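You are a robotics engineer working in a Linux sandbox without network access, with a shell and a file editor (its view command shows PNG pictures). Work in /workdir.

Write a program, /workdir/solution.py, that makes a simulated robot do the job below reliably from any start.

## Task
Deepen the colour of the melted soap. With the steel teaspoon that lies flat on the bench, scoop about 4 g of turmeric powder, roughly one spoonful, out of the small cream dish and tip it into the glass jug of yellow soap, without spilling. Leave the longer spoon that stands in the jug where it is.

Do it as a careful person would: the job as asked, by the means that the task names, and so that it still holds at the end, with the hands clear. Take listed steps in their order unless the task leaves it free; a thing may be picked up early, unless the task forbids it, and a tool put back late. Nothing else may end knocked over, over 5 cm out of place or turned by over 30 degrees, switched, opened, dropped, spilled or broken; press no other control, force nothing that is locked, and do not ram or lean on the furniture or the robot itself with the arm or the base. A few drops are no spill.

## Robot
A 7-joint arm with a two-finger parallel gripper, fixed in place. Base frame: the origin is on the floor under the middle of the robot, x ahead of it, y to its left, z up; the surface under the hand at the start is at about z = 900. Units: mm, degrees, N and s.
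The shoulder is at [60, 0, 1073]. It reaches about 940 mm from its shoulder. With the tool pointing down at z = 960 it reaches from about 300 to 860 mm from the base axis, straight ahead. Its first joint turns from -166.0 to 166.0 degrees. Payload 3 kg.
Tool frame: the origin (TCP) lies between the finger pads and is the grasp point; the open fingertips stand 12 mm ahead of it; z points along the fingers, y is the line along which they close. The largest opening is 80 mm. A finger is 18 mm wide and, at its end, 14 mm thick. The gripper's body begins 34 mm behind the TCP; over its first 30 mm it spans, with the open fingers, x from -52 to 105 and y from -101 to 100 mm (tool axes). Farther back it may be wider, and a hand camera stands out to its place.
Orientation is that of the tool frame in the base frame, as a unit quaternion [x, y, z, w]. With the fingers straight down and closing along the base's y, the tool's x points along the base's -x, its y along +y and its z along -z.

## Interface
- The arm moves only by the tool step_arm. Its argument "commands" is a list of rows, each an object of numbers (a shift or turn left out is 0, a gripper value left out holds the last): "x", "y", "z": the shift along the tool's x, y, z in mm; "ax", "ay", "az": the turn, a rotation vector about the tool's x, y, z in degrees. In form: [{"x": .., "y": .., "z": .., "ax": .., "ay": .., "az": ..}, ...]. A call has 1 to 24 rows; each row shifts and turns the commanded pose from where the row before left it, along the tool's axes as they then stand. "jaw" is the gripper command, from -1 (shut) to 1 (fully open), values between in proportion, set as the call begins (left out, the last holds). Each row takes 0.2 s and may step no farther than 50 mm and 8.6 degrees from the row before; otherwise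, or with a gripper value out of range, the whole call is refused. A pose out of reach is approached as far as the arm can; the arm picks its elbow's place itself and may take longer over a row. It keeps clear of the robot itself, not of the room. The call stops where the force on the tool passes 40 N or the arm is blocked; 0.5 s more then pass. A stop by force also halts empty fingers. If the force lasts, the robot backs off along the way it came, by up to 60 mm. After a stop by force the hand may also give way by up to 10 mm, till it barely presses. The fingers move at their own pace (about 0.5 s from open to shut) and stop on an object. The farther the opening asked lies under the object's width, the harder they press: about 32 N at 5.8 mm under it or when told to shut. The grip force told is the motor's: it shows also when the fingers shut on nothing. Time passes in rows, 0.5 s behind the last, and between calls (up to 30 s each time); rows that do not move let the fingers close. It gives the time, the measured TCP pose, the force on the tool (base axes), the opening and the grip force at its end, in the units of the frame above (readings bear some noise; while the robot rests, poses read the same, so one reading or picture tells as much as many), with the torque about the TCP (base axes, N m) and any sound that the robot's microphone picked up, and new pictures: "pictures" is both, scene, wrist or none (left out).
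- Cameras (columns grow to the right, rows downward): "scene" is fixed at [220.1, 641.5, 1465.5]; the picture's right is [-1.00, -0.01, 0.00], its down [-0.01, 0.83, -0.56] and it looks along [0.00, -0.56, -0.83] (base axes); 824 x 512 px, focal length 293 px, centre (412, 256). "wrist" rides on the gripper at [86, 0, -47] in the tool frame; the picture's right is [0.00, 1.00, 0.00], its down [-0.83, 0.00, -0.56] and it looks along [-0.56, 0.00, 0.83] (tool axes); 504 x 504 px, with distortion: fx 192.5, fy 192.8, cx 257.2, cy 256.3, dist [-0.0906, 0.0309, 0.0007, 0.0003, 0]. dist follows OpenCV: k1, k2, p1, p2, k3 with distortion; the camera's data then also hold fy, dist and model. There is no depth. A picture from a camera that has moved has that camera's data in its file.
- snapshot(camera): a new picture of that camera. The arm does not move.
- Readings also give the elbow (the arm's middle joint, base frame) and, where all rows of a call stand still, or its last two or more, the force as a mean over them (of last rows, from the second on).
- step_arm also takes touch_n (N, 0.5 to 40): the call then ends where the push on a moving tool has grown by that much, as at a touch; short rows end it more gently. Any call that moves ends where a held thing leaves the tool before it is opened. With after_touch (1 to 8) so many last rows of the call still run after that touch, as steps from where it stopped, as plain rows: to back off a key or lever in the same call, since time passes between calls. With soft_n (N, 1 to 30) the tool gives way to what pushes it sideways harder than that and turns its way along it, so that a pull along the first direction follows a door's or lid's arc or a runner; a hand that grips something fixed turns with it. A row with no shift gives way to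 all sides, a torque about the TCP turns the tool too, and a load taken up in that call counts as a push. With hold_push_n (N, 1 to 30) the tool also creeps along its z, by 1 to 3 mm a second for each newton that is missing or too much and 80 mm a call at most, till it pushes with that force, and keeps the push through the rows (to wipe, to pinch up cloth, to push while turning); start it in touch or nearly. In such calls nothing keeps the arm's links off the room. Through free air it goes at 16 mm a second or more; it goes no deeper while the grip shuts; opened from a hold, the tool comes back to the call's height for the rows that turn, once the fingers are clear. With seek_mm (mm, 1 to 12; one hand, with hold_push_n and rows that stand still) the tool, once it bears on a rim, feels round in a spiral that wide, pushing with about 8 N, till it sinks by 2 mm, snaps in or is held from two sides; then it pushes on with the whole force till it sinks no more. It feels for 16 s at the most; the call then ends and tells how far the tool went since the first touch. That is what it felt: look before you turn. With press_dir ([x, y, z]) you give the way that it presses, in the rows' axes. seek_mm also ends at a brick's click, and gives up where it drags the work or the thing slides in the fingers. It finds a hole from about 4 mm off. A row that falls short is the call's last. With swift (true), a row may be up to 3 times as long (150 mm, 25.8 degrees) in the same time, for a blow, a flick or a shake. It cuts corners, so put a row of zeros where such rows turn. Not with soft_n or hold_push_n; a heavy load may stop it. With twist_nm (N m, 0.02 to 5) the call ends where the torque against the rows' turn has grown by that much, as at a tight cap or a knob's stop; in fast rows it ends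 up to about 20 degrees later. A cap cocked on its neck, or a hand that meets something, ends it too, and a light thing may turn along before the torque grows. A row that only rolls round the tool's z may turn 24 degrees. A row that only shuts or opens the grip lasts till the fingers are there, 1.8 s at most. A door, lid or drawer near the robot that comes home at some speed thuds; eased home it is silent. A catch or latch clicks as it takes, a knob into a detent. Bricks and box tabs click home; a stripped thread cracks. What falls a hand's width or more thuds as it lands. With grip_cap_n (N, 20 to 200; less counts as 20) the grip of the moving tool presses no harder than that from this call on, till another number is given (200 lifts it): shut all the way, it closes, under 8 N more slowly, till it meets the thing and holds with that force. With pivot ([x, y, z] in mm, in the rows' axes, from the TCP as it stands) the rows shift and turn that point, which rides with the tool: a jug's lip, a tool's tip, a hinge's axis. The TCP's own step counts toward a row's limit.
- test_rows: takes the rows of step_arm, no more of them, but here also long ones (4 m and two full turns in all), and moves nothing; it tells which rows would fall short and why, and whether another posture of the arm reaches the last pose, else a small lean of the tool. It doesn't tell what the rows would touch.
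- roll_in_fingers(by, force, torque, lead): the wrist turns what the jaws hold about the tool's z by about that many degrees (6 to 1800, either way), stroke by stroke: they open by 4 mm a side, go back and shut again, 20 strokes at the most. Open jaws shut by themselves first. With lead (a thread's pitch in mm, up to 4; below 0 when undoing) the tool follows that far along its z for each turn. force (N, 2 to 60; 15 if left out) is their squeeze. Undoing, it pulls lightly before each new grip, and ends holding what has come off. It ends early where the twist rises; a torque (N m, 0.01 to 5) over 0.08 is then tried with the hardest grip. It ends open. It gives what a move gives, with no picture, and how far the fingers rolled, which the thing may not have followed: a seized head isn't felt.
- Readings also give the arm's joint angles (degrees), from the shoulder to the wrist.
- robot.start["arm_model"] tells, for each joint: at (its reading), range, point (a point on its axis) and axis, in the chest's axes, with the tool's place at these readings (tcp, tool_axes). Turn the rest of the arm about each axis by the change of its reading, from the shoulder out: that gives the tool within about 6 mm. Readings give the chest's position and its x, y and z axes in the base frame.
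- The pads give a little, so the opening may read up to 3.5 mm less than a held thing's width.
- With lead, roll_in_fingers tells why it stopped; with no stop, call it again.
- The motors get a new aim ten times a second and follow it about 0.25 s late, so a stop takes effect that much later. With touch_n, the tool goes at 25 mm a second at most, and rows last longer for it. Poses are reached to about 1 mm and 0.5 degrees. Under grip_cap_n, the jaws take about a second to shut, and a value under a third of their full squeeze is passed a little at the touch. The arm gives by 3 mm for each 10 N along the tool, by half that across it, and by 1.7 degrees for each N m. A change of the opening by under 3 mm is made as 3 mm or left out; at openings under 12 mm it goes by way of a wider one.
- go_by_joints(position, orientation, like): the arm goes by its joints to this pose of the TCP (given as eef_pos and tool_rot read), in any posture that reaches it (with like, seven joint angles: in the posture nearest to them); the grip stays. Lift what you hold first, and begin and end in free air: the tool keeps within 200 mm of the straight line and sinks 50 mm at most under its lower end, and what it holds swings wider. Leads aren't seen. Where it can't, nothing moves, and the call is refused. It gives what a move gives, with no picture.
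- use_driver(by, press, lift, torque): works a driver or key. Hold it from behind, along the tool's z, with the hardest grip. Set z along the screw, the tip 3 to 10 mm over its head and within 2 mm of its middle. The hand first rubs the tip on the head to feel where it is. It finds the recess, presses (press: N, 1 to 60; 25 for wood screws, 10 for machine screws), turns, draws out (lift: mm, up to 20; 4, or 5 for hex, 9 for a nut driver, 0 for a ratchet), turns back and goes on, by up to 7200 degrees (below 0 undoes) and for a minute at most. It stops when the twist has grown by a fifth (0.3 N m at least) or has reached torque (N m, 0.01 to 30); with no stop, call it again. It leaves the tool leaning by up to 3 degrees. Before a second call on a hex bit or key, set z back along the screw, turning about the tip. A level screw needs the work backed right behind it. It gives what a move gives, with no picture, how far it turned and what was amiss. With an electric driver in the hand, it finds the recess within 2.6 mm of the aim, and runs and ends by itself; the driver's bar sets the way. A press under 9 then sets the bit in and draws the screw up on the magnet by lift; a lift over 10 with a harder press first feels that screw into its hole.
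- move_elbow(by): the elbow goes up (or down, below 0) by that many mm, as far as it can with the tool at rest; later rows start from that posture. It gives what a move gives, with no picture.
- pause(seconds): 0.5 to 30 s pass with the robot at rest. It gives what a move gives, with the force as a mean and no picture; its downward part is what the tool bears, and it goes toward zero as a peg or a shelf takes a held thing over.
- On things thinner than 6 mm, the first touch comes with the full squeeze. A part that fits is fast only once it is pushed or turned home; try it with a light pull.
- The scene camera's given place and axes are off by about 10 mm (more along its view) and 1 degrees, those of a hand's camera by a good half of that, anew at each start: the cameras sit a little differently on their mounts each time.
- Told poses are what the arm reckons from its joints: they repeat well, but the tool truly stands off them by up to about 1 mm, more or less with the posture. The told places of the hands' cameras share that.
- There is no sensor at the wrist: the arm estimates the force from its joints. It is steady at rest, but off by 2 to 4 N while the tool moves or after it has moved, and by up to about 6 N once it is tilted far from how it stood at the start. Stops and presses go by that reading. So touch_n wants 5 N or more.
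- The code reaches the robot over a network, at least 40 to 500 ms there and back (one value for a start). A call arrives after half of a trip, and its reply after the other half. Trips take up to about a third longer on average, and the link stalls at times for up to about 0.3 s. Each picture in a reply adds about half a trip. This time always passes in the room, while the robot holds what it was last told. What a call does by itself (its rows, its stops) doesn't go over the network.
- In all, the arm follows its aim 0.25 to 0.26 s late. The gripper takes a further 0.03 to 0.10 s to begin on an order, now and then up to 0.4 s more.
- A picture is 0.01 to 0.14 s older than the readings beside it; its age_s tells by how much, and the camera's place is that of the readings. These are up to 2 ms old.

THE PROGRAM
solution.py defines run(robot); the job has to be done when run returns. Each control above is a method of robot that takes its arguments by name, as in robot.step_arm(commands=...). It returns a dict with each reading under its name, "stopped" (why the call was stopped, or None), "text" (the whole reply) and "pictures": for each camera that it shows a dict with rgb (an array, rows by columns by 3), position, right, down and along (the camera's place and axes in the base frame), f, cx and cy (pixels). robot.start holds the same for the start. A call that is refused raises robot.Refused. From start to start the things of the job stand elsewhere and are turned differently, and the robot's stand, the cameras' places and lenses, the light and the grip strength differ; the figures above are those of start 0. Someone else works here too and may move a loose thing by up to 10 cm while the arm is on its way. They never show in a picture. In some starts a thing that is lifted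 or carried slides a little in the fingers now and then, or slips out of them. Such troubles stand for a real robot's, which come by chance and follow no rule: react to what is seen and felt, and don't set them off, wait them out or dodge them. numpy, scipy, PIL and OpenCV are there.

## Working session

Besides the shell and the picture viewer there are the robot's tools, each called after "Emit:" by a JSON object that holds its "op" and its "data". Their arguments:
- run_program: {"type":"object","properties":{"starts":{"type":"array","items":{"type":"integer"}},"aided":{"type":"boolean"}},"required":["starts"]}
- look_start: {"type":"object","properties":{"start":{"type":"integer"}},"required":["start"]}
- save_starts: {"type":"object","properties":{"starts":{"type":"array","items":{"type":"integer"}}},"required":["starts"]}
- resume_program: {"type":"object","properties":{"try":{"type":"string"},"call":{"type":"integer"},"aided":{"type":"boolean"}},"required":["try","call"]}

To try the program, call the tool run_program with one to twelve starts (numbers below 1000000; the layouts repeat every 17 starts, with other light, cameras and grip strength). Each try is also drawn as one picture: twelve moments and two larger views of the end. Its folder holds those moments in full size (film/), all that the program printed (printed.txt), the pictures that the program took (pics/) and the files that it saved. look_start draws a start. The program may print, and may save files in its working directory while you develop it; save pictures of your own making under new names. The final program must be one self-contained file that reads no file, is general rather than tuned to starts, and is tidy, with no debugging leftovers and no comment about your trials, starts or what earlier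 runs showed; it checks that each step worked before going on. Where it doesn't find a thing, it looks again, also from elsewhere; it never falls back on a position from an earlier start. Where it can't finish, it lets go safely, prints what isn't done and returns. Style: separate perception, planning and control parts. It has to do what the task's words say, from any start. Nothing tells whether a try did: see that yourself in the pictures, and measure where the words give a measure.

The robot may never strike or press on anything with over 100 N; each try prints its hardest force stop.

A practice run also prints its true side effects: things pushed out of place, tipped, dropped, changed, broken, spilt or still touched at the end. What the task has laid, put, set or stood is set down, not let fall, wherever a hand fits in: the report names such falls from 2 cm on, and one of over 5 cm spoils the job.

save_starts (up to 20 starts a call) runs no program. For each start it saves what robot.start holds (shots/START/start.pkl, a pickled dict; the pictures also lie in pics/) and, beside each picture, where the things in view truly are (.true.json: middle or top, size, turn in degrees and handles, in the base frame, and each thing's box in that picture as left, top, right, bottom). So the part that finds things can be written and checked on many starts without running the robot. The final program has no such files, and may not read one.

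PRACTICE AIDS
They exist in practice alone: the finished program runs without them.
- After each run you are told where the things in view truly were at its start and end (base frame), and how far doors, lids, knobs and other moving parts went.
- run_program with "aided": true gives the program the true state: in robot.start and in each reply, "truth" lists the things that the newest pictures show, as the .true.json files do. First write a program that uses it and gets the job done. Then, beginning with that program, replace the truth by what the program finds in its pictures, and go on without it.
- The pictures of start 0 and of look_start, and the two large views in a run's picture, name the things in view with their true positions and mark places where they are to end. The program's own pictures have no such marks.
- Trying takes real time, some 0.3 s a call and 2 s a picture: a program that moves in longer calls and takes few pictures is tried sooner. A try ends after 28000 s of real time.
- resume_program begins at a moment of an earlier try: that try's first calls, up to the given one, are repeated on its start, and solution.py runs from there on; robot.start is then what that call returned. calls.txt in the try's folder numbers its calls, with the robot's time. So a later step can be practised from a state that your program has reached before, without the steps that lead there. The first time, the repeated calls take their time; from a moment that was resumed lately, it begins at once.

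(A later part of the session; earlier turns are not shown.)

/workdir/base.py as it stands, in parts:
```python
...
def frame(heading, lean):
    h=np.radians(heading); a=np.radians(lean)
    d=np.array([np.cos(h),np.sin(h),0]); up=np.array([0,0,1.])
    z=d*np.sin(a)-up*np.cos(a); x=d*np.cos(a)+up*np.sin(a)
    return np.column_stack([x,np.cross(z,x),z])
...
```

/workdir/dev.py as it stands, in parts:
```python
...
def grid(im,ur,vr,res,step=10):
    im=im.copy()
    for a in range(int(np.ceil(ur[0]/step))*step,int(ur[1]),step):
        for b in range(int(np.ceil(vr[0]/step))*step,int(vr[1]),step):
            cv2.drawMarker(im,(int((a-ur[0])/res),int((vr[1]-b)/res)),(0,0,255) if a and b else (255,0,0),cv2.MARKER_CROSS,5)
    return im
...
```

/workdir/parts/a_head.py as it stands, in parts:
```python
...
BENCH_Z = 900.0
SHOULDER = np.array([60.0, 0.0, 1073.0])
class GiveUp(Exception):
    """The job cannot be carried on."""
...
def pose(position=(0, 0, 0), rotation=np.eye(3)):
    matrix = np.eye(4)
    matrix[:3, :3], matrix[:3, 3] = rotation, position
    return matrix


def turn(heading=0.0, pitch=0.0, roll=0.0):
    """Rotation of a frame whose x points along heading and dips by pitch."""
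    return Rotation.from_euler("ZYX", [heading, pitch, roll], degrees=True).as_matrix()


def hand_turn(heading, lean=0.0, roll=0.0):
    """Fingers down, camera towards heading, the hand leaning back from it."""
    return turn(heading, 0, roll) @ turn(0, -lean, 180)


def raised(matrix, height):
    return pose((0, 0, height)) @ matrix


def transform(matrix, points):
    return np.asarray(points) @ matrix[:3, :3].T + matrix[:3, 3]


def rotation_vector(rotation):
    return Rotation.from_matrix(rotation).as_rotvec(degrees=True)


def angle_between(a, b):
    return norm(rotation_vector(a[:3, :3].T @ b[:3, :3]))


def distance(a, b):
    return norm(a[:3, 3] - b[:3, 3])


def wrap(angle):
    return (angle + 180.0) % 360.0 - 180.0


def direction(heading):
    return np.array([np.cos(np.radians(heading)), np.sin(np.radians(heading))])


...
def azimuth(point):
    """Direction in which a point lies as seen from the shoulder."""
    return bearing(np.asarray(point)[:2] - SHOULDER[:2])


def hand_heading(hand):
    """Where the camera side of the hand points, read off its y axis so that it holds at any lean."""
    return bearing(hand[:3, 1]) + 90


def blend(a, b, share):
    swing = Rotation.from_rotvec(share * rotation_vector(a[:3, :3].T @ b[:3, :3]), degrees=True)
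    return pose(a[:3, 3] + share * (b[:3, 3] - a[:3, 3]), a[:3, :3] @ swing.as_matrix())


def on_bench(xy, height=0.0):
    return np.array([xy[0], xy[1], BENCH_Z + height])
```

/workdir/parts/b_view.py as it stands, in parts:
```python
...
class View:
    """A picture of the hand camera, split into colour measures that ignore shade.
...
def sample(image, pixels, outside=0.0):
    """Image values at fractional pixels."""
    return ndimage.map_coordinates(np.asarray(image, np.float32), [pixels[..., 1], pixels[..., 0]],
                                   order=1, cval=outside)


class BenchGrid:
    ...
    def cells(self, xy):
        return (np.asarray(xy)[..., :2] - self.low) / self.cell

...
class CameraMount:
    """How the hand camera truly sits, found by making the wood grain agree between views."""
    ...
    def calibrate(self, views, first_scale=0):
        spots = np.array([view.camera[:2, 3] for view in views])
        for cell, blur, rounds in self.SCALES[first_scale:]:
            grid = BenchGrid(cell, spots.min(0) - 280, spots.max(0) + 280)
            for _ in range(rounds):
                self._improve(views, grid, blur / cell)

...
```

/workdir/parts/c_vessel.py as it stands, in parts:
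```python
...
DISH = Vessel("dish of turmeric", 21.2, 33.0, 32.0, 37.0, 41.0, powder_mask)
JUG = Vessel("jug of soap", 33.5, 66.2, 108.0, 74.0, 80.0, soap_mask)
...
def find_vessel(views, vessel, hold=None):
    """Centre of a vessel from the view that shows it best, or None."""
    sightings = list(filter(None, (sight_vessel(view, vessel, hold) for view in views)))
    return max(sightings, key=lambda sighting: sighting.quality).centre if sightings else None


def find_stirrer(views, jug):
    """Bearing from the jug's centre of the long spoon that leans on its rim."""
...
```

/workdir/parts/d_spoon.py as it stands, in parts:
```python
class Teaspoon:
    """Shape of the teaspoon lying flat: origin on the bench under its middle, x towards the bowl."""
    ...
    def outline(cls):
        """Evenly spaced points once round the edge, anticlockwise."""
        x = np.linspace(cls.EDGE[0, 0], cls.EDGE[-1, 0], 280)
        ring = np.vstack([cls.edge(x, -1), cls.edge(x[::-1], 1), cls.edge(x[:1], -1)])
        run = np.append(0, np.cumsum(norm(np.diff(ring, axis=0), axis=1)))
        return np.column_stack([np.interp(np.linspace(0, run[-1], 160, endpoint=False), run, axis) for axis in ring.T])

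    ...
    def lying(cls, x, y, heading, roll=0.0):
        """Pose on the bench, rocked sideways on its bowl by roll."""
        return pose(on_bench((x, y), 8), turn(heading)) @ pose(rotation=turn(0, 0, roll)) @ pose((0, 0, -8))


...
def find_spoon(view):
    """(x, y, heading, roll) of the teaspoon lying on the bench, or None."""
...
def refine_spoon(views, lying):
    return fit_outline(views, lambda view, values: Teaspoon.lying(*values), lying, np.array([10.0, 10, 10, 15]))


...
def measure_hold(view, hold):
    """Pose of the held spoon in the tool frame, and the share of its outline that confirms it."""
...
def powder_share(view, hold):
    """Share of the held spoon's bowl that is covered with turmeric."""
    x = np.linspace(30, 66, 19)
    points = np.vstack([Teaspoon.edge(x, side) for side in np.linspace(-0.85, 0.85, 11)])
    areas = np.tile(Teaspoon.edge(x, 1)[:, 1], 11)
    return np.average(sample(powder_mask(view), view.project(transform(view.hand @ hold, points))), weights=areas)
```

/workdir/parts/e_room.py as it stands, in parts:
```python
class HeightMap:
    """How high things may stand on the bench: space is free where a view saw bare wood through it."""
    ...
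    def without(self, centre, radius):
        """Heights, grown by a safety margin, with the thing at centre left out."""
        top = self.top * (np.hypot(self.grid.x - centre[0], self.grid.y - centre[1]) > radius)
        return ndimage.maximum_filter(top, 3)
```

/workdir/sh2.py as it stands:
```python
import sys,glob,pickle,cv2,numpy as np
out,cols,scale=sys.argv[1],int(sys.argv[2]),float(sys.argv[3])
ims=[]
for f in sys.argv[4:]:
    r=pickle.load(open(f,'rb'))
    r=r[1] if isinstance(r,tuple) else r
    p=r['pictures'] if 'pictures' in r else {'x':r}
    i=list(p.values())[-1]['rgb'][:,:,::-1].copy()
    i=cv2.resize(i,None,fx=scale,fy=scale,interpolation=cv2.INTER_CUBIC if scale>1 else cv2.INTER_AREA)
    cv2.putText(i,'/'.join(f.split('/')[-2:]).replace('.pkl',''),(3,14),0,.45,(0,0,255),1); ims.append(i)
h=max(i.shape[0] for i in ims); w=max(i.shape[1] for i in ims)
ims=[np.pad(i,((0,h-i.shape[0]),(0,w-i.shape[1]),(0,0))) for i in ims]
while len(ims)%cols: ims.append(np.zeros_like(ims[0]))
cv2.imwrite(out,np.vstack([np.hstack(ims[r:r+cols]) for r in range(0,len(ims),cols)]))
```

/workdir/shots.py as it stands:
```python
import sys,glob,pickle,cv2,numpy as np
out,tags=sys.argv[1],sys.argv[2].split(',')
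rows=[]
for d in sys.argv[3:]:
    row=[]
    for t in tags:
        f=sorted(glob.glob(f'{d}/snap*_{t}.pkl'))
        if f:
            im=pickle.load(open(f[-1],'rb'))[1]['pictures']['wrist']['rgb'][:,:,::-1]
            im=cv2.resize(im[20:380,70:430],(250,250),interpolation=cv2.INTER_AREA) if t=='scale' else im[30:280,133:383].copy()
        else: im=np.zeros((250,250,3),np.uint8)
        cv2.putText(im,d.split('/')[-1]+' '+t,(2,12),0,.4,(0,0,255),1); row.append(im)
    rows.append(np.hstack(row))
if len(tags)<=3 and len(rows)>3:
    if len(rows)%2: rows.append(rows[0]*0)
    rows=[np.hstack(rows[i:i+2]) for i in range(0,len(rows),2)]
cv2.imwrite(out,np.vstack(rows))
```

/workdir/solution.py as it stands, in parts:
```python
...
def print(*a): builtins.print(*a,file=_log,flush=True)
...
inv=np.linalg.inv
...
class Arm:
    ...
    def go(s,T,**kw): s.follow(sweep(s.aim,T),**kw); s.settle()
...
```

View /workdir/v/a.png

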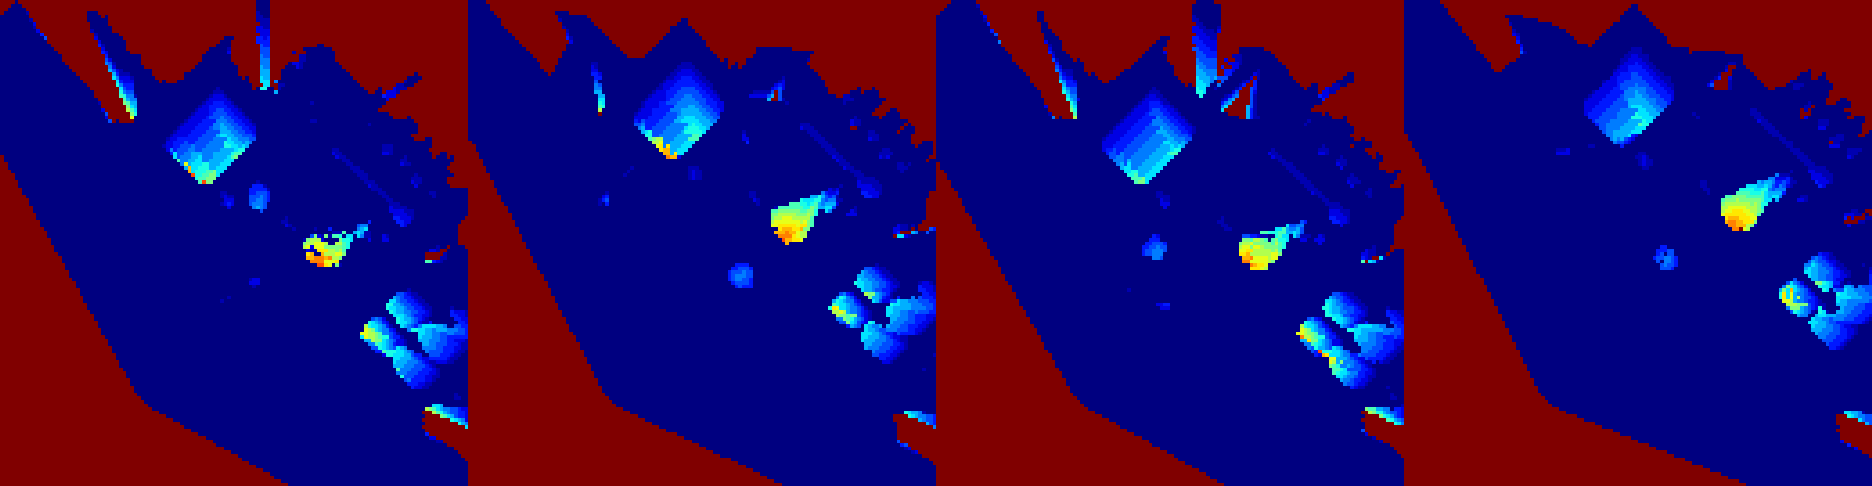

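```bash
cd /workdir && tail -n 22 runs/010_start16/log.txt | cut -c1-330 | grep -v '^\(tool_rot\|ft_\|chest\|elbow\|finger\|opening\|force\)'; python shots.py v/a.png loaded,lifted,carried,tipped,scale runs/010_start{1,9,16}
```

```text
joints allow a turn about the tool's z of: [200.0, -130.0]
goto [ 240.05  821.21 1029.5 ] err [ -8.45 -53.21 -55.8 ] 72.11 None [80.0, 66.5, 3.6, 27.2, -16.8, 90.3, -73.2] 48.0 [1.0, -0.1, -0.2] 6.7
    tipped teaspoon [253.0, 758.0, 967.0] -25.0 3
    tipped small dish [369.0, 376.0, 916.0] 54.0 0
SHORT t: 48.9
eef_pos: [230.9, 769.1, 974.9]
joint angles: [80.5, 65.6, 1.1, 28.7, -13.9, 89.3, -73.7]
out of reach, approached as far as the arm can: row 1 (row 1: the arm is stretched; short by 6.0 mm and 1.0 degrees)
joints allow a turn about the tool's z of: [200.0, -130.0]
goto [ 125.55  872.68 1016.61] err [ 105.35 -103.58  -41.71] 8.64 None [80.5, 65.6, 1.1, 28.7, -13.9, 89.3, -73.7] 48.9 [1.0, -0.3, -0.6] 6.7
    scale teaspoon [253.0, 759.0, 968.0] -25.0 2
    scale small dish [369.0, 376.0, 916.0] 54.0 0
```

View /workdir/v/a.png

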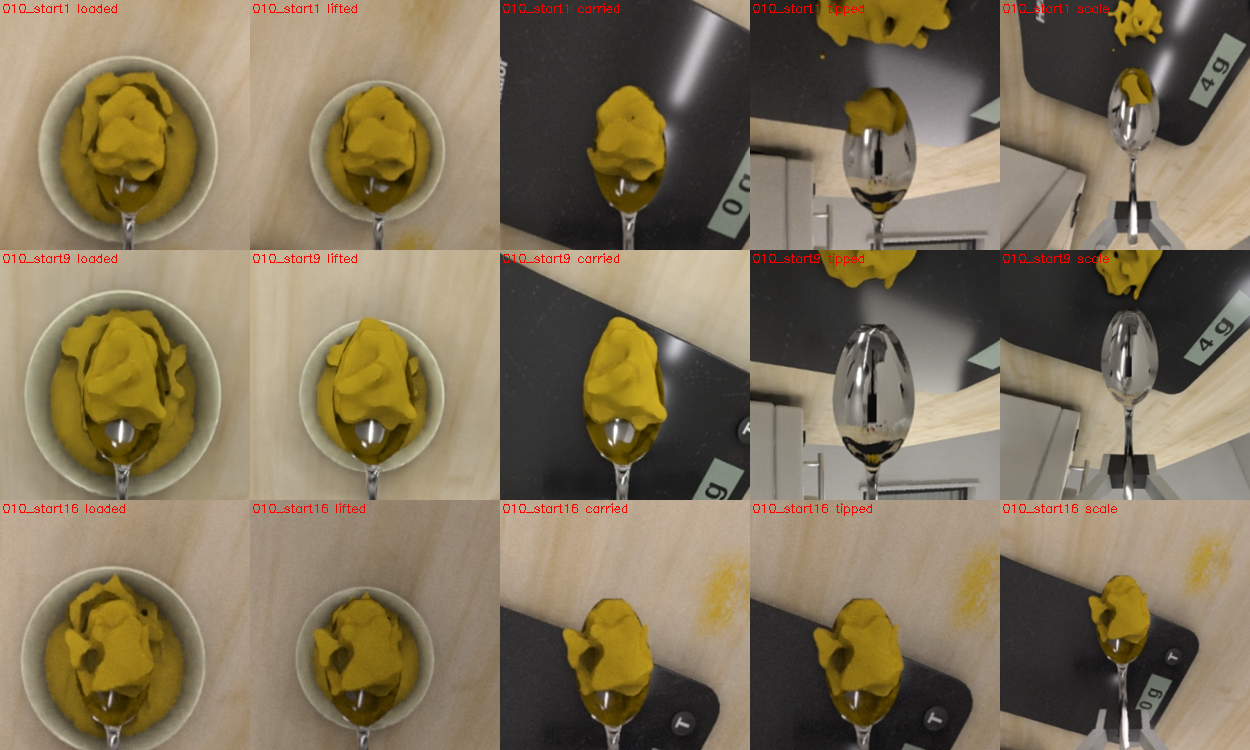

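```bash
cd /workdir && cat > parts/f_plan.py <<'E'

# ---------------------------------------------------------------- planning

GRIP_AT = -22.0
GRIP_LEAN = 12.0
GRIP_OPENING = 24.0
FINGERTIP_GAP = 1.3
SAFE_HEIGHT = 170.0

# Ways of the spoon's tip: mm ahead of the vessel's aim point, mm over the bench, degrees of dip.
DISH_HOVER = (15, 75, 0)
DISH_ENTRY = [(-8, 58, 38), (-18, 38, 55)]
STROKE = [(-18, 38, 55), (-14, 22, 54), (-7, 11.5, 48), (2, 9, 40), (13, 9.5, 29), (23, 13.5, 19),
          (28, 21, 11), (28, 32, 3), (25, 45, -4)]
JUG_HOVER = (15, 142, -4)
POUR = [JUG_HOVER, (5, 126, 18), (-5, 108, 42), (-12, 108, 62), (-15, 114, 78), (-15, 120, 88)]
POUR_OFFSET = 27.0


def box_points(x, y, z, spacing=16.0):
    """Points on the faces of a box."""
    axes = [np.linspace(low, high, int(np.ceil((high - low) / spacing)) + 1) for low, high in (x, y, z)]
    points = np.stack(np.meshgrid(*axes), -1).reshape(-1, 3)
    return points[((points == points.min(0)) | (points == points.max(0))).any(1)]


def fingertip_points(opening):
    return box_points((-9, 9), (-opening / 2 - 14, opening / 2 + 14), (0, 12))


def hand_points(opening):
    """Surface of the fingers, the body, the camera and the wrist, in the tool frame."""
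    return np.vstack([fingertip_points(opening),
                      box_points((-11, 11), (-opening / 2 - 26, opening / 2 + 26), (-34, -18)),
                      box_points((-45, 35), (-101, 101), (-100, -34), 22),
                      box_points((35, 105), (-30, 30), (-90, -34), 20),
                      box_points((-60, 60), (-60, 60), (-300, -100), 40)])


class Scene:
    """What is known of the bench, and how near a motion comes to it."""

    def __init__(self, dish, jug, stirrer, heights):
        self.dish, self.jug, self.stirrer, self.heights = dish, jug, stirrer, heights

    def clearance(self, hands, body, vessels=("dish", "jug")):
        """Least distance of the body's points from the dish, the jug and the long spoon in it."""
        posts = {"dish": [(self.dish, DISH.outer_radius, DISH.height)],
                 "jug": [(self.jug, JUG.outer_radius + 6, JUG.height + 2),
                         (self.jug + 78 * direction(self.stirrer), 22, JUG.height + 23)]}
        points = np.vstack([transform(hand, body) for hand in hands])
        return min(np.maximum(norm(points[:, :2] - centre, axis=1) - radius, points[:, 2] - BENCH_Z - height).min()
                   for name in vessels for centre, radius, height in posts[name])

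    def intrusion(self, hands, body, ignore):
        """Mean depth of the body's points in space that was not seen to be free, at its worst pose."""
        top = self.heights.without(*ignore)
        points = np.array([transform(hand, body) for hand in hands])
        depth = sample(top, self.heights.grid.cells(points), 300.0) - (points[..., 2] - BENCH_Z)
        return np.maximum(depth, 0).mean(1).max()


def twist_of(hand):
    """Turn of the hand against the arm, within the range that the wrist can do."""
    return (hand_heading(hand) - azimuth(hand[:3, 3]) - 45) % 360 + 45


def strain(hands):
    """How far the poses push the arm towards the ends of its reach."""
    stretch = max(norm(transform(hand, (0, 0, -210)) - SHOULDER) for hand in hands)
    tuck = min(norm((transform(hand, (0, 0, -210)) - SHOULDER)[:2]) for hand in hands)
    return max(stretch - 740, 0) + max(300 - tuck, 0)


def swing(start, goal, start_twist, goal_twist):
    """Poses that lead round the shoulder from start to goal while the wrist turns between the twists."""
    ends = []
    for hand, twist in ((start, start_twist), (goal, goal_twist)):
        offset = hand[:3, 3] - SHOULDER
        ends.append(np.array([azimuth(hand[:3, 3]), norm(offset[:2]), offset[2], twist]))
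    tilts = [pose(rotation=turn(-hand_heading(hand)) @ hand[:3, :3]) for hand in (start, goal)]
    poses = []
    for share in np.linspace(0, 1, 21):
        angle, radius, height, twist = ends[0] + share * (ends[1] - ends[0])
        poses.append(pose(SHOULDER + np.append(radius * direction(angle), height), turn(angle + twist))
                     @ blend(*tilts, share))
    return poses


def route(start, goal, start_twist, goal_twist, is_clear=None):
    """Up, across and down: as low as is_clear allows, else above everything on the bench."""
    for height in ([45, 70, 100, 135] if is_clear else []) + [SAFE_HEIGHT]:
        ends = [raised(hand, max(BENCH_Z + height - hand[2, 3], 0)) for hand in (start, goal)]
        across = swing(*ends, start_twist, goal_twist)
        if height == SAFE_HEIGHT or is_clear(across):
            return across + [goal]


def survey_pose(angle, radius, twist, height=300.0):
    return pose(on_bench(SHOULDER[:2] + radius * direction(angle), height), hand_turn(angle + twist, 15))


def grasp_pose(lying, grip_at=GRIP_AT, lean=GRIP_LEAN):
    """Fingers astride the handle with their tips just clear of the bench, the camera over the bowl."""
    hand = Teaspoon.lying(*lying[:3]) @ pose((grip_at - 7 * np.sin(np.radians(lean)), 0, 0), hand_turn(0, lean))
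    return raised(hand, BENCH_Z + FINGERTIP_GAP - transform(hand, fingertip_points(0))[:, 2].min())


def press_pose(lying):
    """Shut fingertips on the flat end of the handle."""
    return Teaspoon.lying(*lying[:3]) @ pose((-57, 0, 12), hand_turn(0))


def smooth_way(way, count):
    way = np.array(way, float)
    run = np.append(0, np.cumsum(norm(np.diff(way, axis=0) * [1, 1, 0.7], axis=1)))
    return PchipInterpolator(run, way)(np.linspace(0, run[-1], count + 1))[1:]


@dataclass
class SpoonWork:
    """Hand poses that lead the held spoon's tip along a way at an aim point."""
    aim: np.ndarray
    heading: float
    hold: np.ndarray

    def at(self, ahead, height, dip):
        tip = pose(on_bench(self.aim + ahead * direction(self.heading), height), turn(self.heading, dip))
        return tip @ pose(-Teaspoon.TIP) @ inv(self.hold)

    def along(self, way):
        return [self.at(*station) for station in way]


def rank_headings(scene, aim, hold, way, vessel, preference):
    """Ways to work at an aim point that keep the hand off the vessels, the best first."""
    body, ranked = hand_points(8), []
    centre = scene.dish if vessel is DISH else scene.jug
    for twist in range(60, 391, 10):
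        work = SpoonWork(aim, azimuth(aim) + twist, hold)
        hands = work.along(way)
        gap = scene.clearance(hands, body, ["jug"])
        cost = (max(35 - gap, 0) * (vessel is DISH) + 0.3 * strain(hands) + 0.05 * abs(twist - 275)
                + 3 * scene.intrusion(hands, body, (centre, 1.7 * vessel.outer_radius)) + preference(work))
        if gap > 5:
            ranked.append((cost, twist, work))
    return [work for _, _, work in sorted(ranked)]


def scoop_options(scene, hold, used_headings):
    """Headings for the stroke, away from furrows that earlier strokes have left."""
    def preference(work):
        return sum(max(50 - abs(wrap(work.heading - used)), 0) for used in used_headings)

    return rank_headings(scene, scene.dish, hold, [DISH_HOVER] + STROKE[::2], DISH, preference)


def pour_aim(scene):
    return scene.jug - POUR_OFFSET * direction(scene.stirrer)


def pour_options(scene, hold):
    """Headings for tipping, by preference across the long spoon's direction."""
    def preference(work):
        return 10 * max(direction(work.heading) @ direction(scene.stirrer), 0)

    return rank_headings(scene, pour_aim(scene), hold, POUR, JUG, preference)


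def lay_down_pose(place, hold):
    """Hand pose in which the held spoon rests flat at a place, or is as low as the fingertips let it."""
    hand = Teaspoon.lying(*place[:3]) @ inv(hold)
    lowest = transform(hand, fingertip_points(GRIP_OPENING))[:, 2].min()
    return raised(hand, max(BENCH_Z + FINGERTIP_GAP - lowest, 0.3))


def hold_is_usable(hold):
    """Whether the spoon sits near enough to the way it was gripped for the hand to clear the vessels."""
    change = inv(grasp_pose((0, 0, 0)) @ hold) @ Teaspoon.lying(0, 0, 0)
    _, dip, roll = Rotation.from_matrix(change[:3, :3]).as_euler("ZYX", degrees=True)
    return abs(dip) < 12 and abs(roll) < 12 and abs(change[0, 3]) < 15

E
cat > parts/g_arm.py <<'E'

# ----------------------------------------------------------------- control

class Arm:
    """Moves the hand along poses in the base frame and checks that it got there."""
    MOST_ROWS = 24
    HELD_OPENING = (4.0, 10.0)

    def __init__(self, robot):
        self.robot, self.reading = robot, robot.start
        self.aim = self.hand
        self.mount = CameraMount()
        self.holding = False

    @property
    def hand(self):
        return pose(self.reading["eef_pos"], Rotation.from_quat(self.reading["tool_rot"]).as_matrix())

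    @property
    def opening(self):
        return self.reading["opening"]

    @property
    def twist(self):
        """The hand's turn against the arm, on the side of the wrist's range where it now is."""
        by_joint = 180 - self.reading["joint angles"][6]
        return by_joint + wrap(twist_of(self.aim) - by_joint)

    def look(self):
        return View(self.robot.snapshot(camera="wrist")["pictures"]["wrist"], self.hand, self.mount)

    def _commands(self, poses):
        steps = [inv(a) @ b for a, b in zip([self.aim] + poses, poses)]
        return [dict(zip(("x", "y", "z", "ax", "ay", "az"), map(float, (*step[:3, 3], *rotation_vector(step[:3, :3])))))
                for step in steps]

    def can_follow(self, poses):
        return "fall short" not in self.robot.test_rows(commands=self._commands(poses))["text"]

    def step(self, poses, **options):
        """One row for each pose; True if the hand came to the last of them unhindered."""
        self.reading = self.robot.step_arm(commands=self._commands(poses), **options)
        arrived = (not self.reading["stopped"] and distance(self.hand, poses[-1]) < 4
                   and angle_between(self.hand, poses[-1]) < 3)
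        self.aim = poses[-1].copy() if arrived else self.hand
        if self.holding and self.opening < 1:
            self.holding = False
            raise Dropped
        return arrived

    def follow(self, poses, pace=45.0, turn_pace=8.0, **options):
        """Through the poses at so many mm and degrees a row, starting and ending gently."""
        poses = [self.aim] + list(poses)
        run = np.cumsum([0] + [max(distance(a, b) / pace, angle_between(a, b) / turn_pace, 1e-6)
                               for a, b in zip(poses, poses[1:])])
        calls = int(np.ceil(run[-1] / (self.MOST_ROWS - 2)))
        count = int(np.ceil(run[-1] / calls)) + 2
        speeds = np.minimum(np.minimum(np.arange(1, count + 1), np.arange(count, 0, -1)), 3)
        for call in range(calls):
            marks = (call + np.cumsum(speeds) / speeds.sum()) / calls * run[-1]
            legs = np.minimum(np.searchsorted(run, marks, "right"), len(run) - 1) - 1
            rows = [blend(poses[leg], poses[leg + 1], (mark - run[leg]) / (run[leg + 1] - run[leg]))
                    for leg, mark in zip(legs, marks)]
            if not self.step(rows, **options):
                return False
        return True

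    def settle(self):
        """Count the hand's steady lag behind its aim into the next move."""
        self.aim[:3, 3] += 0.6 * (self.hand[:3, 3] - self.aim[:3, 3])

    def route_to(self, goal, then=(), is_clear=None):
        """Poses to the goal with the wrist turning a way from which the arm can also go on, or None."""
        twist = twist_of(goal)
        for goal_twist in (twist, twist + 360, twist - 360):
            if 10 < goal_twist < 440:
                poses = route(self.aim, goal, self.twist, goal_twist, is_clear)
                if self.can_follow(poses[:-1:4] + poses[-1:] + list(then)):
                    return poses
        return None

    def set_opening(self, opening):
        self.step([self.aim], jaw=opening / 40 - 1)

    def grip(self):
        """Shut the fingers; True if they hold the handle by its edges."""
        self.set_opening(0)
        self.holding = self.HELD_OPENING[0] < self.opening < self.HELD_OPENING[1]
        return self.holding

    def release(self):
        self.holding = False
        self.set_opening(GRIP_OPENING)

    def rise(self, height, pace=25.0):
        """Straight up till the TCP is that high over the bench."""
        lift = BENCH_Z + height - self.aim[2, 3]
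        return lift < 1 or self.follow([raised(self.aim, lift)], pace)

    def lower_to(self, goal, pace=5.0):
        """Slowly to the goal, stopping at a touch; True if the hand is there or all but there."""
        if self.follow([goal], pace, touch_n=8):
            return True
        there = distance(self.hand, goal) < 3
        self.follow([raised(self.aim, 1.0)], pace)
        return there

E
cat > parts/h_job.py <<'E'

class Job:
    """The steps of the job, each checked before the next."""
    # Places to look from: azimuth, distance from the shoulder, twist, height.
    STATIONS = [(15, 540, 180), (50, 540, 180), (85, 540, 180), (60, 520, 275, 240)]
    FURTHER_STATIONS = [(60, 700, 230, 260), (100, 560, 270), (50, 380, 250), (-20, 540, 180),
                        (-55, 540, 180), (125, 540, 180)]
    LEVEL_ROLL = 7.0
    FULL_SHARE = 0.7
    EMPTY_SHARE = 0.04

    def __init__(self, robot):
        self.arm = Arm(robot)
        self.scene = self.lying = self.home = self.hold = None
        self.loaded = self.poured = self.returned = False
        self.furrows, self.remarks = [], []

    # Looking round

    def look_from(self, station):
        """The view from a station, as a list that is empty if the arm cannot get there."""
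        poses = self.arm.route_to(survey_pose(*station))
        if poses is None:
            return []
        self.move(poses)
        return [self.arm.look()]

    def survey(self):
        """Calibrate the hand camera and find the teaspoon, the dish and the jug."""
        views = [view for station in self.STATIONS for view in self.look_from(station)]
        for station in self.FURTHER_STATIONS + [None]:
            self.arm.mount.calibrate(views)
            found = {"teaspoon": next(filter(lambda lying: lying is not None, map(find_spoon, views[::-1])), None),
                     DISH.name: find_vessel(views, DISH), JUG.name: find_vessel(views, JUG)}
            missing = [name for name, place in found.items() if place is None]
            if not missing:
                break
            if station is None:
                raise GiveUp("I could not find the " + " or the ".join(missing))
            views += self.look_from(station)
        self.views = views
        self.lying, dish, jug = found.values()
        self.scene = Scene(dish, jug, find_stirrer(views, jug), HeightMap(views))

    def search(self, name, find):
        """Look for a thing from higher up, then from the stations, the nearest first."""
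        self.arm.rise(SAFE_HEIGHT + 50)
        place = find(self.arm.look())
        here = azimuth(self.arm.hand[:3, 3])
        for station in sorted(self.STATIONS + self.FURTHER_STATIONS, key=lambda station: abs(station[0] - here)):
            if place is None:
                place = next(map(find, self.look_from(station)), None)
        if place is None:
            raise GiveUp(f"I could not find the {name} again")
        return place

    def move(self, poses, *paces):
        if not self.arm.follow(poses, *paces):
            raise GiveUp("the arm was stopped on its way")
        self.arm.settle()

    def is_clear(self, hands):
        """Whether the hand and the spoon that it holds pass over everything."""
        body = np.vstack([hand_points(8), transform(self.hold, Teaspoon.outline()[::8] - [0, 0, 10])])
        return (self.scene.clearance(hands, body) > 12
                and self.scene.intrusion(hands, body, (self.scene.dish, 70)) < 0.05)

    # Taking the teaspoon

    def approach_spoon(self):
        """Bring the open fingers just over the handle; True if the spoon is seen to lie there."""
        grasp = grasp_pose(self.lying)
        if self.scene.clearance([grasp], hand_points(GRIP_OPENING)) < 1:
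            raise GiveUp("the teaspoon lies too near the jug or the dish")
        poses = self.arm.route_to(raised(grasp, 115), [grasp])
        if poses is None:
            raise GiveUp("the teaspoon is out of reach")
        self.move(poses)
        views = []
        for leeway in (25, 6):
            if views:
                self.move([raised(grasp_pose(self.lying), 30)], 30)
            views.append(self.arm.look())
            expected, self.lying = self.lying, find_spoon(views[-1])
            if self.lying is None:
                self.lying = self.search("teaspoon", find_spoon)
                return False
            if norm(self.lying[:2] - expected[:2]) > leeway or abs(wrap(self.lying[2] - expected[2])) > leeway:
                return False
        self.arm.mount.calibrate(self.views + views, first_scale=2)
        self.lying, _ = refine_spoon(views, self.lying)
        return True

    def level_spoon(self):
        """A light touch on the handle's flat end makes a spoon that lies rocked over lie level."""
        press = press_pose(self.lying)
        self.move([raised(press, 30)], 20)
        self.arm.set_opening(0)
        self.move([raised(press, 10)], 10)
        self.arm.lower_to(press, 1.5)
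        self.move([raised(self.arm.aim, 5)], 1.5)
        self.arm.rise(45)
        self.arm.release()

    def pick_up(self):
        self.arm.release()
        presses = 0
        for _ in range(10):
            if not self.approach_spoon():
                continue
            if self.home is None:
                self.home = self.lying
            if abs(self.lying[3]) > self.LEVEL_ROLL and presses < 2:
                presses += 1
                self.level_spoon()
                continue
            grasp = grasp_pose(self.lying)
            if self.arm.lower_to(grasp) and self.arm.grip():
                self.hold = inv(grasp) @ Teaspoon.lying(*self.lying[:3])
                self.arm.rise(50, 12)
                return
            presses = 0
            self.arm.release()
        raise GiveUp("I could not pick up the teaspoon")

    # Scooping and tipping

    def go_to_work(self, options, hover, way, is_clear, *paces):
        """Hover at the best of the options along whose way the arm can go."""
        for work in options:
            poses = self.arm.route_to(work.at(*hover), work.along(way), is_clear)
            if poses:
                self.move(poses, *paces)
                return work
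        raise GiveUp("the arm cannot work there")

    def sight(self, vessel, view):
        def find(view):
            return find_vessel([view], vessel, self.hold)

        centre = find(view)
        return self.search(vessel.name, find) if centre is None else centre

    def hover_over_dish(self):
        """Come over the dish, and measure where it stands and how the spoon sits in the fingers."""
        for _ in range(5):
            work = self.go_to_work(scoop_options(self.scene, self.hold, self.furrows), DISH_HOVER,
                                   STROKE[::2], self.is_clear)
            view = self.arm.look()
            hold, confirmed = measure_hold(view, self.hold)
            if confirmed > 0.7:
                self.hold = hold
            self.scene.dish = self.sight(DISH, view)
            if norm(self.scene.dish - work.aim) < 10 and distance(self.arm.hand, view.hand) < 1:
                if confirmed <= 0.7 or not hold_is_usable(self.hold):
                    raise BadHold
                return SpoonWork(self.scene.dish, work.heading, self.hold)
        raise GiveUp("the dish does not stay in its place")

    def scoop(self):
        for _ in range(3):
            work = self.hover_over_dish()
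            self.move(work.along(DISH_ENTRY), 15)
            self.furrows.append(work.heading)
            self.loaded = True
            self.arm.step(work.along(smooth_way(STROKE, 24)))
            self.move([work.at(22, 60, -4)], 8)
            if powder_share(self.arm.look(), self.hold) > self.FULL_SHARE:
                return
        raise GiveUp("I could not get a spoonful out of the dish")

    def hover_over_jug(self):
        for _ in range(5):
            work = self.go_to_work(pour_options(self.scene, self.hold), JUG_HOVER, POUR[1:],
                                   lambda hands: True, 28, 5)
            view = self.arm.look()
            self.scene.jug = self.sight(JUG, view)
            if norm(pour_aim(self.scene) - work.aim) < 12 and distance(self.arm.hand, view.hand) < 1:
                return SpoonWork(pour_aim(self.scene), work.heading, self.hold)
        raise GiveUp("the jug does not stay in its place")

    def pour(self):
        self.move([raised(self.arm.aim, JUG_HOVER[1] - 60)], 20)
        work = self.hover_over_jug()
        for _ in range(3):
            self.move(work.along(smooth_way(POUR, 20)), 12, 5)
            self.loaded, self.poured = False, True
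            top = work.at(*POUR[-1])
            self.arm.step([raised(top, 6), top, raised(top, 6), top, top])
            self.move(work.along(POUR[::-1]), 20)
            if powder_share(self.arm.look(), self.hold) < self.EMPTY_SHARE:
                return
        self.remarks.append("a little turmeric clings to the teaspoon")

    # Putting the teaspoon back

    def lay_down(self, place):
        rest = lay_down_pose(place, self.hold)
        poses = self.arm.route_to(raised(rest, 30), [rest], self.is_clear)
        if poses is None:
            raise GiveUp("the teaspoon's place is out of reach")
        self.move(poses)
        hold, confirmed = measure_hold(self.arm.look(), self.hold)
        if confirmed > 0.7:
            self.hold = hold
        self.arm.lower_to(lay_down_pose(place, self.hold))
        self.arm.release()
        self.lying = place
        self.arm.rise(120)

    def spoon_is_home(self):
        self.lying = self.search("teaspoon", find_spoon)
        return norm(self.lying[:2] - self.home[:2]) < 25 and abs(wrap(self.lying[2] - self.home[2])) < 15

    def carry_out(self):
        self.survey()
        for _ in range(8):
            try:
                if not self.arm.holding:
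                    self.pick_up()
                if not self.poured:
                    self.scoop()
                    self.pour()
                self.lay_down(self.home)
            except BadHold:
                self.try_lay_down()
            except Dropped:
                if self.loaded:
                    self.remarks.append("the teaspoon slipped while it was full, so turmeric may be spilt")
                self.loaded = False
            if self.spoon_is_home() and self.poured:
                self.returned = True
                return
        raise GiveUp("the teaspoon keeps slipping")

    def try_lay_down(self):
        try:
            self.lay_down(self.home)
        except Dropped:
            pass

    def withdraw(self):
        if self.arm.holding:
            self.try_lay_down()
        self.arm.rise(SAFE_HEIGHT + 50)

E
cat > parts/i_run.py <<'E'

def run(robot):
    job = Job(robot)
    try:
        job.carry_out()
    except (GiveUp, robot.Refused) as reason:
        print(f"Stopped: {reason}.")
    job.withdraw()
    if not job.poured:
        print("Not done: no turmeric has gone into the jug.")
    if job.home is not None and not job.returned:
        print("Not done: the teaspoon may not be back in its place.")
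    for remark in job.remarks:
        print(f"Note: {remark}.")
E
cat > dbg.py <<'E'


import pickle, builtins, traceback, time
np.set_printoptions(precision=1, suppress=True, linewidth=220)
_log = open('log.txt', 'w')
def L(*a): builtins.print(*a, file=_log, flush=True)
_n = [0]; _truth = {}
def _look(self):
    r = self.robot.snapshot(camera='wrist')
    import inspect
    tag = [f.function for f in inspect.stack()[1:4] if f.function[0] != '_'][0].replace('_', '')
    pickle.dump((self.reading, r), open(f'snap{_n[0]:02d}_{tag}.pkl', 'wb'))
    T = {t['name']: t for t in r.get('truth', [])}; _truth.update(T)
    L(f'  look {_n[0]} {tag}', *[(n[:5], T[n]['centre'], T[n]['yaw'], T[n]['tilt']) for n in ('teaspoon', 'small dish') if n in T]); _n[0] += 1
    return View(r['pictures']['wrist'], self.hand, self.mount)
Arm.look = _look
_step = Arm.step
def _stepd(self, poses, **o):
    try: return _step(self, poses, **o)
    finally:
        r = self.reading; bad = r['stopped'] or distance(self.hand, poses[-1]) > 4
        L(f"   {'SHORT' if bad else 'step'} t{r['t']} n{len(poses)}", poses[-1][:3, 3], 'err', self.hand[:3, 3] - poses[-1][:3, 3], 'o', r['opening'], 'F', r['force'], r['stopped'] or '', r['text'][-200:].replace('\n', ' ') if bad else '')
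Arm.step = _stepd
def _wrap(owner, name, show):
    f = getattr(owner, name) if owner else globals()[name]
    def _g(*a, **k):
        try: r = f(*a, **k)
        except Exception as e: L(name, 'RAISED', repr(e)); raise
        L(name, show(r, *a)); return r
    setattr(owner, name, _g) if owner else globals().__setitem__(name, _g)
def _hs(h):
    D = inv(Teaspoon.lying(0, 0, 0)) @ grasp_pose((0, 0, 0)) @ h
    return f"tip {transform(D, Teaspoon.TIP) - Teaspoon.TIP} ypr {Rotation.from_matrix(D[:3, :3]).as_euler('ZYX', degrees=True)}"
_wrap(Job, 'survey', lambda r, s: f'spoon {s.lying} dish {s.scene.dish} jug {s.scene.jug} stir {s.scene.stirrer} mount {np.r_[s.arm.mount.offset[:3], np.degrees(s.arm.mount.offset[3:])]} {s.arm.mount.agreement:.2f}')
_wrap(Job, 'approach_spoon', lambda r, s: f'{r} {s.lying} mount {np.r_[s.arm.mount.offset[:3], np.degrees(s.arm.mount.offset[3:])]}')
for _m in ('level_spoon', 'pick_up', 'scoop', 'pour', 'lay_down', 'spoon_is_home', 'search', 'sight'): _wrap(Job, _m, lambda r, s, *a: f'{r}')
_wrap(Job, 'go_to_work', lambda r, s, o, *a: f'twist {(r.heading - azimuth(r.aim)):.0f} of {[round(w.heading - azimuth(w.aim)) for w in o[:6]]}')
_wrap(None, 'measure_hold', lambda r, *a: f'{_hs(r[0])} q{r[1]:.2f}')
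_wrap(None, 'powder_share', lambda r, *a: f'{r:.2f}')
_wrap(Arm, 'grip', lambda r, s: f'{r} {s.opening}')
E
cat > mk.sh <<'E'
#!/bin/bash
cat parts/a_head.py parts/b_view.py parts/d_spoon.py parts/c_vessel.py parts/e_room.py parts/f_plan.py parts/g_arm.py parts/h_job.py parts/i_run.py "$@" > solution.py
python -c "import ast;ast.parse(open('solution.py').read())"
E
chmod +x mk.sh; ./mk.sh dbg.py; wc -l solution.py
```

```text
1152 solution.py
```

Emit:
{"op": "run_program", "data": {"starts": [1,16], "aided": true}}

```text
start 1: the program ran to its end; ended at 75 s after 61 calls; force stops 0; side effects: spilled 4 ml or g; something was spilt; picture: runs/012_start1/film.png
truly, at the start (base frame, mm): teaspoon middle [307.0, 288.0, 907.0], turned 31.0 degrees; small dish middle [358.0, 542.0, 916.0], turned -161.0 degrees; glass measuring jug middle [558.0, 390.0, 954.0], turned 152.0 degrees; kitchen scale tare button middle [208.0, 604.0, 919.0], slid to -0.0 (shut 0.0, open 2.0)
truly, at the end (base frame, mm): teaspoon middle [308.0, 288.0, 907.0], turned 31.0 degrees; small dish middle [358.0, 542.0, 916.0], turned -161.0 degrees; glass measuring jug middle [558.0, 390.0, 954.0], turned 152.0 degrees; stirring spoon middle [567.0, 425.0, 965.0], turned -147.0 degrees; kitchen scale tare button middle [208.0, 604.0, 919.0], slid to -0.0 (shut 0.0, open 2.0); lemongrass oil bottle middle [645.0, 450.0, 939.0], turned -35.0 degrees
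truly, parts that move: kitchen scale tare button slides from 0 (shut) to 2 (open) mm: -0 at the start, -0 to -0 on the way, -0 at the end; spray button slides from 0 (shut) to 6 (open) mm: -0 at the start, -0 to -0 on the way, -0 at the end; microwave start button slides from 0 (shut) to 2 (open) mm: -0 at the start, -0 to -0 on the way, -0 at the end; microwave time dial turns from 0 (shut) to 330 (open) degrees: 0 at the start, 0 to 0 on the way, 0 at the end; microwave stop button slides from 0 (shut) to 2 (open) mm: -0 at the start, -0 to -0 on the way, -0 at the end
Stopped: the jug does not stay in its place.
Not done: no turmeric has gone into the jug.
Not done: the teaspoon may not be back in its place.

start 16: the program ran to its end; ended at 68 s after 44 calls; force stops 0; side effects: none; picture: runs/012_start16/film.png
truly, at the start (base frame, mm): teaspoon middle [127.0, 680.0, 907.0], turned -167.0 degrees; small dish middle [369.0, 376.0, 916.0], turned 54.0 degrees; glass measuring jug middle [593.0, 496.0, 954.0], turned 151.0 degrees; kitchen scale tare button middle [243.0, 710.0, 919.0], slid to -0.0 (shut 0.0, open 2.0); kitchen scale middle [265.0, 810.0, 909.0], turned -45.0 degrees
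truly, at the end (base frame, mm): teaspoon middle [127.0, 680.0, 907.0], turned -167.0 degrees; small dish middle [369.0, 376.0, 916.0], turned 54.0 degrees; glass measuring jug middle [593.0, 496.0, 954.0], turned 151.0 degrees; kitchen scale tare button middle [243.0, 710.0, 919.0], slid to -0.0 (shut 0.0, open 2.0); kitchen scale middle [265.0, 810.0, 909.0], turned -45.0 degrees; microwave start button middle [122.0, 970.0, 946.0], slid to -0.0 (shut 0.0, open 2.0); microwave stop button middle [91.0, 1001.0, 946.0], slid to -0.0 (shut 0.0, open 2.0); cube of soap base middle [424.0, 956.0, 916.0], turned -51.0 degrees; cube of soap base middle [400.0, 979.0, 916.0], turned -42.0 degrees; soap base tub middle [389.0, 990.0, 925.0], turned -45.0 degrees; cube of soap base middle [378.0, 1002.0, 916.0], turned -38.0 degrees; cube of soap base middle [355.0, 1024.0, 916.0], turned -37.0 degrees
truly, parts that move: kitchen scale tare button slides from 0 (shut) to 2 (open) mm: -0 at the start, -0 to -0 on the way, -0 at the end; microwave time dial turns from 0 (shut) to 330 (open) degrees: 0 at the start, 0 to 0 on the way, 0 at the end; microwave start button slides from 0 (shut) to 2 (open) mm: -0 at the start, -0 to -0 on the way, -0 at the end; spray button slides from 0 (shut) to 6 (open) mm: -0 at the start, -0 to -0 on the way, -0 at the end; microwave stop button slides from 0 (shut) to 2 (open) mm: -0 at the start, -0 to -0 on the way, -0 at the end
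```

```bash
cd /workdir && cut -c1-200 runs/012_start16/log.txt; grep -v '   step' runs/012_start1/log.txt | cut -c1-200 | tail -32; python sh2.py v/a.png 4 0.8 runs/012_start1/snap{03,06,07,08}* runs/012_start16/snap{06,07,08,09}*
```

```text
   step t4.2 n18 [ 581.6  139.8 1200. ] err [ 0.1  0.6 -0.5] o 79.9 F [-1.7, -0.3, 0.8]  
  look 0 lookfrom ('teasp', [127.0, 680.0, 907.0], -167.0, 0) ('small', [369.0, 376.0, 916.0], 54.0, 0)
   step t6.9 n10 [ 407.1  413.7 1200. ] err [-0.3  0.2 -0.1] o 79.9 F [0.5, -0.5, -0.6]  
  look 1 lookfrom ('teasp', [127.0, 680.0, 907.0], -167.0, 0) ('small', [369.0, 376.0, 916.0], 54.0, 0)
   step t9.6 n10 [ 107.1  537.9 1200. ] err [-0.4 -0.5 -0.1] o 79.9 F [1.6, -1.3, 1.1]  
  look 2 lookfrom ('teasp', [127.0, 680.0, 907.0], -167.0, 0) ('small', [369.0, 376.0, 916.0], 54.0, 0)
   step t12.5 n11 [ 320.   450.3 1140. ] err [ 0.4  0.3 -0.1] o 79.9 F [2.1, 0.4, 0.0]  
  look 3 lookfrom ('teasp', [127.0, 680.0, 907.0], -167.0, 0) ('small', [369.0, 376.0, 916.0], 54.0, 0)
survey spoon [132.9 678.7 192.5   0.4] dish [369.9 376.6] jug [576.3 505.9] stir 42 mount [ 3.6 -0.7 -6.5  0.1  0.7  0. ] 0.89
   step t15.3 n1 [ 320.2  450.5 1139.9] err [-0.1  0.2  0.2] o 23.9 F [2.1, 0.1, 0.7]  
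   step t20.1 n21 [ 155.8  683.7 1029.9] err [-1.3 -0.  -0.3] o 23.9 F [-0.9, -1.4, 0.8]  
  look 4 approachspoon ('teasp', [127.0, 680.0, 907.0], -167.0, 0) ('small', [369.0, 376.0, 916.0], 54.0, 0)
   step t21.9 n5 [151.5 685.5 944.9] err [-0.3 -0.   0.6] o 23.9 F [-0.4, -0.1, 1.3]  
  look 5 approachspoon ('teasp', [127.0, 680.0, 907.0], -167.0, 0) ('small', [369.0, 376.0, 916.0], 54.0, 0)
approach_spoon True [128.4 680.1 192.9  -3. ] mount [ 3.5 -0.7 -6.5  0.   0.7  0. ]
   step t25.3 n9 [151.2 685.3 914.9] err [0.2 0.4 0.1] o 23.9 F [-0.9, -0.3, 1.2]  
   step t26.2 n1 [151.2 685.3 914.9] err [0.2 0.4 0.3] o 6.7 F [-0.9, -0.4, 1.4]  
grip True 6.7
   step t27.8 n5 [151.2 685.3 950. ] err [-0.   0.1  0.1] o 6.7 F [-0.8, -0.7, -0.4]  
pick_up None
   step t32.4 n20 [309.3 426.4 979.9] err [ 0.8 -0.4 -0.2] o 6.7 F [2.1, 0.2, -0.4]  
go_to_work twist 270 of [270, 280, 260, 290, 250, 300]
  look 6 hoveroverdish ('teasp', [330.0, 410.0, 972.0], -40.0, 0) ('small', [369.0, 376.0, 916.0], 54.0, 0)
measure_hold tip [1.6 0.8 0.2] ypr [-0.2 -0.1 -2.2] q0.98
sight [370.2 376.3]
   step t34.9 n9 [ 316.5  418.7 1018.7] err [0.4 1.1 0.3] o 6.7 F [-3.7, -0.2, 0.6]  
   step t40.4 n24 [315.2 419.8 943.3] err [ 0.   0.3 -0.7] o 6.7 F [1.3, -0.5, -0.4]  
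   step t41.7 n4 [312.9 421.7 958.3] err [-0.7 -0.1 -0.4] o 6.7 F [1.1, 1.0, -0.4]  
  look 7 scoop ('teasp', [332.0, 405.0, 952.0], -40.0, 5) ('small', [369.0, 376.0, 916.0], 54.0, 0)
powder_share 0.99
scoop None
   step t43.8 n7 [ 312.5  421.6 1040.1] err [ 0.2 -0.5 -0.5] o 6.7 F [1.4, -0.4, -0.5]  
   step t46.4 n10 [ 499.1  544.  1040.3] err [-0.5  0.5 -0.3] o 6.7 F [2.0, -0.5, -0.3]  
go_to_work twist 270 of [270, 260, 280, 250, 90, 100]
  look 8 hoveroverjug ('teasp', [517.0, 526.0, 1034.0], -46.0, 5) ('small', [369.0, 376.0, 916.0], 54.0, 0)
sight [578.6 506. ]
   step t51.3 n21 [ 548.1  496.5 1115.1] err [ 0.2 -0.3  0.3] o 6.7 F [-7.5, 0.9, 1.4]  
   step t52.8 n5 [ 548.1  496.5 1115.1] err [ 0.2 -0.1 -0.1] o 6.7 F [-7.1, 0.1, 1.1]  
   step t56.2 n14 [ 501.3  544.1 1040.3] err [ 0.5 -0.1 -0.5] o 6.7 F [1.2, -0.6, 0.7]  
  look 9 pour ('teasp', [520.0, 526.0, 1034.0], -46.0, 5) ('small', [369.0, 376.0, 916.0], 54.0, 0)
powder_share 0.00
pour None
   step t61.1 n21 [152.5 687.  945.9] err [-0.5  1.   0.7] o 6.7 F [-0.3, -0.3, 0.5]  
  look 10 laydown ('teasp', [127.0, 682.0, 939.0], -167.0, 3) ('small', [369.0, 376.0, 916.0], 54.0, 0)
measure_hold tip [ 0.4 -0.3  1.2] ypr [-0.5 -0.8 -2.1] q0.96
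   step t63.6 n9 [151.4 686.1 915.8] err [-0.4  0.4  1.2] o 6.7 F [-0.5, -0.4, 0.1]  
   step t64.5 n1 [151.4 686.1 915.8] err [-0.2  0.3  1. ] o 23.6 F [-0.6, -0.6, 0.5]  
   step t66.5 n7 [ 151.4  686.1 1020. ] err [ 0.4 -0.4 -0.2] o 23.6 F [0.3, -1.0, 0.6]  
lay_down None
   step t68.2 n6 [ 151.4  686.1 1120. ] err [ 1.2 -0.6  0.4] o 23.6 F [0.1, 0.6, 0.4]  
  look 11 search ('teasp', [127.0, 680.0, 907.0], -167.0, 3) ('small', [369.0, 376.0, 916.0], 54.0, 0)
search [129.  680.8 192.8  -1.3]
spoon_is_home True
  look 7 scoop ('teasp', [324.0, 512.0, 952.0], 41.0, 4) ('small', [358.0, 542.0, 916.0], -161.0, 0)
powder_share 0.99
scoop None
go_to_work twist 270 of [270, 260, 250, 240, 280, 230]
  look 8 hoveroverjug ('teasp', [485.0, 425.0, 1034.0], -50.0, 4) ('small', [358.0, 542.0, 916.0], -161.0, 0)
  look 9 search ('teasp', [485.0, 425.0, 1114.0], -50.0, 4) ('small', [358.0, 542.0, 916.0], -161.0, 0)
search [541.4 400. ]
sight [541.4 400. ]
go_to_work twist 270 of [270, 260, 250, 240, 280, 230]
  look 10 hoveroverjug ('teasp', [487.0, 426.0, 1034.0], -50.0, 4) ('small', [358.0, 542.0, 916.0], -161.0, 0)
  look 11 search ('teasp', [486.0, 425.0, 1114.0], -50.0, 4) ('small', [358.0, 542.0, 916.0], -161.0, 0)
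search [541.5 399.7]
sight [541.5 399.7]
go_to_work twist 270 of [270, 260, 250, 240, 280, 230]
  look 12 hoveroverjug ('teasp', [487.0, 425.0, 1034.0], -50.0, 4) ('small', [358.0, 542.0, 916.0], -161.0, 0)
  look 13 search ('teasp', [487.0, 424.0, 1114.0], -50.0, 4) ('small', [358.0, 542.0, 916.0], -161.0, 0)
search [541.7 399.5]
sight [541.7 399.5]
go_to_work twist 270 of [270, 260, 250, 240, 280, 230]
  look 14 hoveroverjug ('teasp', [487.0, 425.0, 1034.0], -51.0, 4) ('small', [358.0, 542.0, 916.0], -161.0, 0)
  look 15 search ('teasp', [487.0, 425.0, 1114.0], -51.0, 4) ('small', [358.0, 542.0, 916.0], -161.0, 0)
search [541.7 399.9]
sight [541.7 399.9]
go_to_work twist 270 of [270, 260, 250, 240, 280, 230]
  look 16 hoveroverjug ('teasp', [486.0, 425.0, 1035.0], -51.0, 4) ('small', [358.0, 542.0, 916.0], -161.0, 0)
  look 17 search ('teasp', [487.0, 425.0, 1114.0], -51.0, 4) ('small', [358.0, 542.0, 916.0], -161.0, 0)
search [541.6 399.9]
sight [541.6 399.9]
pour RAISED GiveUp('the jug does not stay in its place')
  look 18 laydown ('teasp', [307.0, 288.0, 937.0], 31.0, 2) ('small', [358.0, 542.0, 916.0], -161.0, 0)
measure_hold tip [ -8.6  -1.3 -24.3] ypr [-0.8 16.4 -5.7] q0.44
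lay_down None
```

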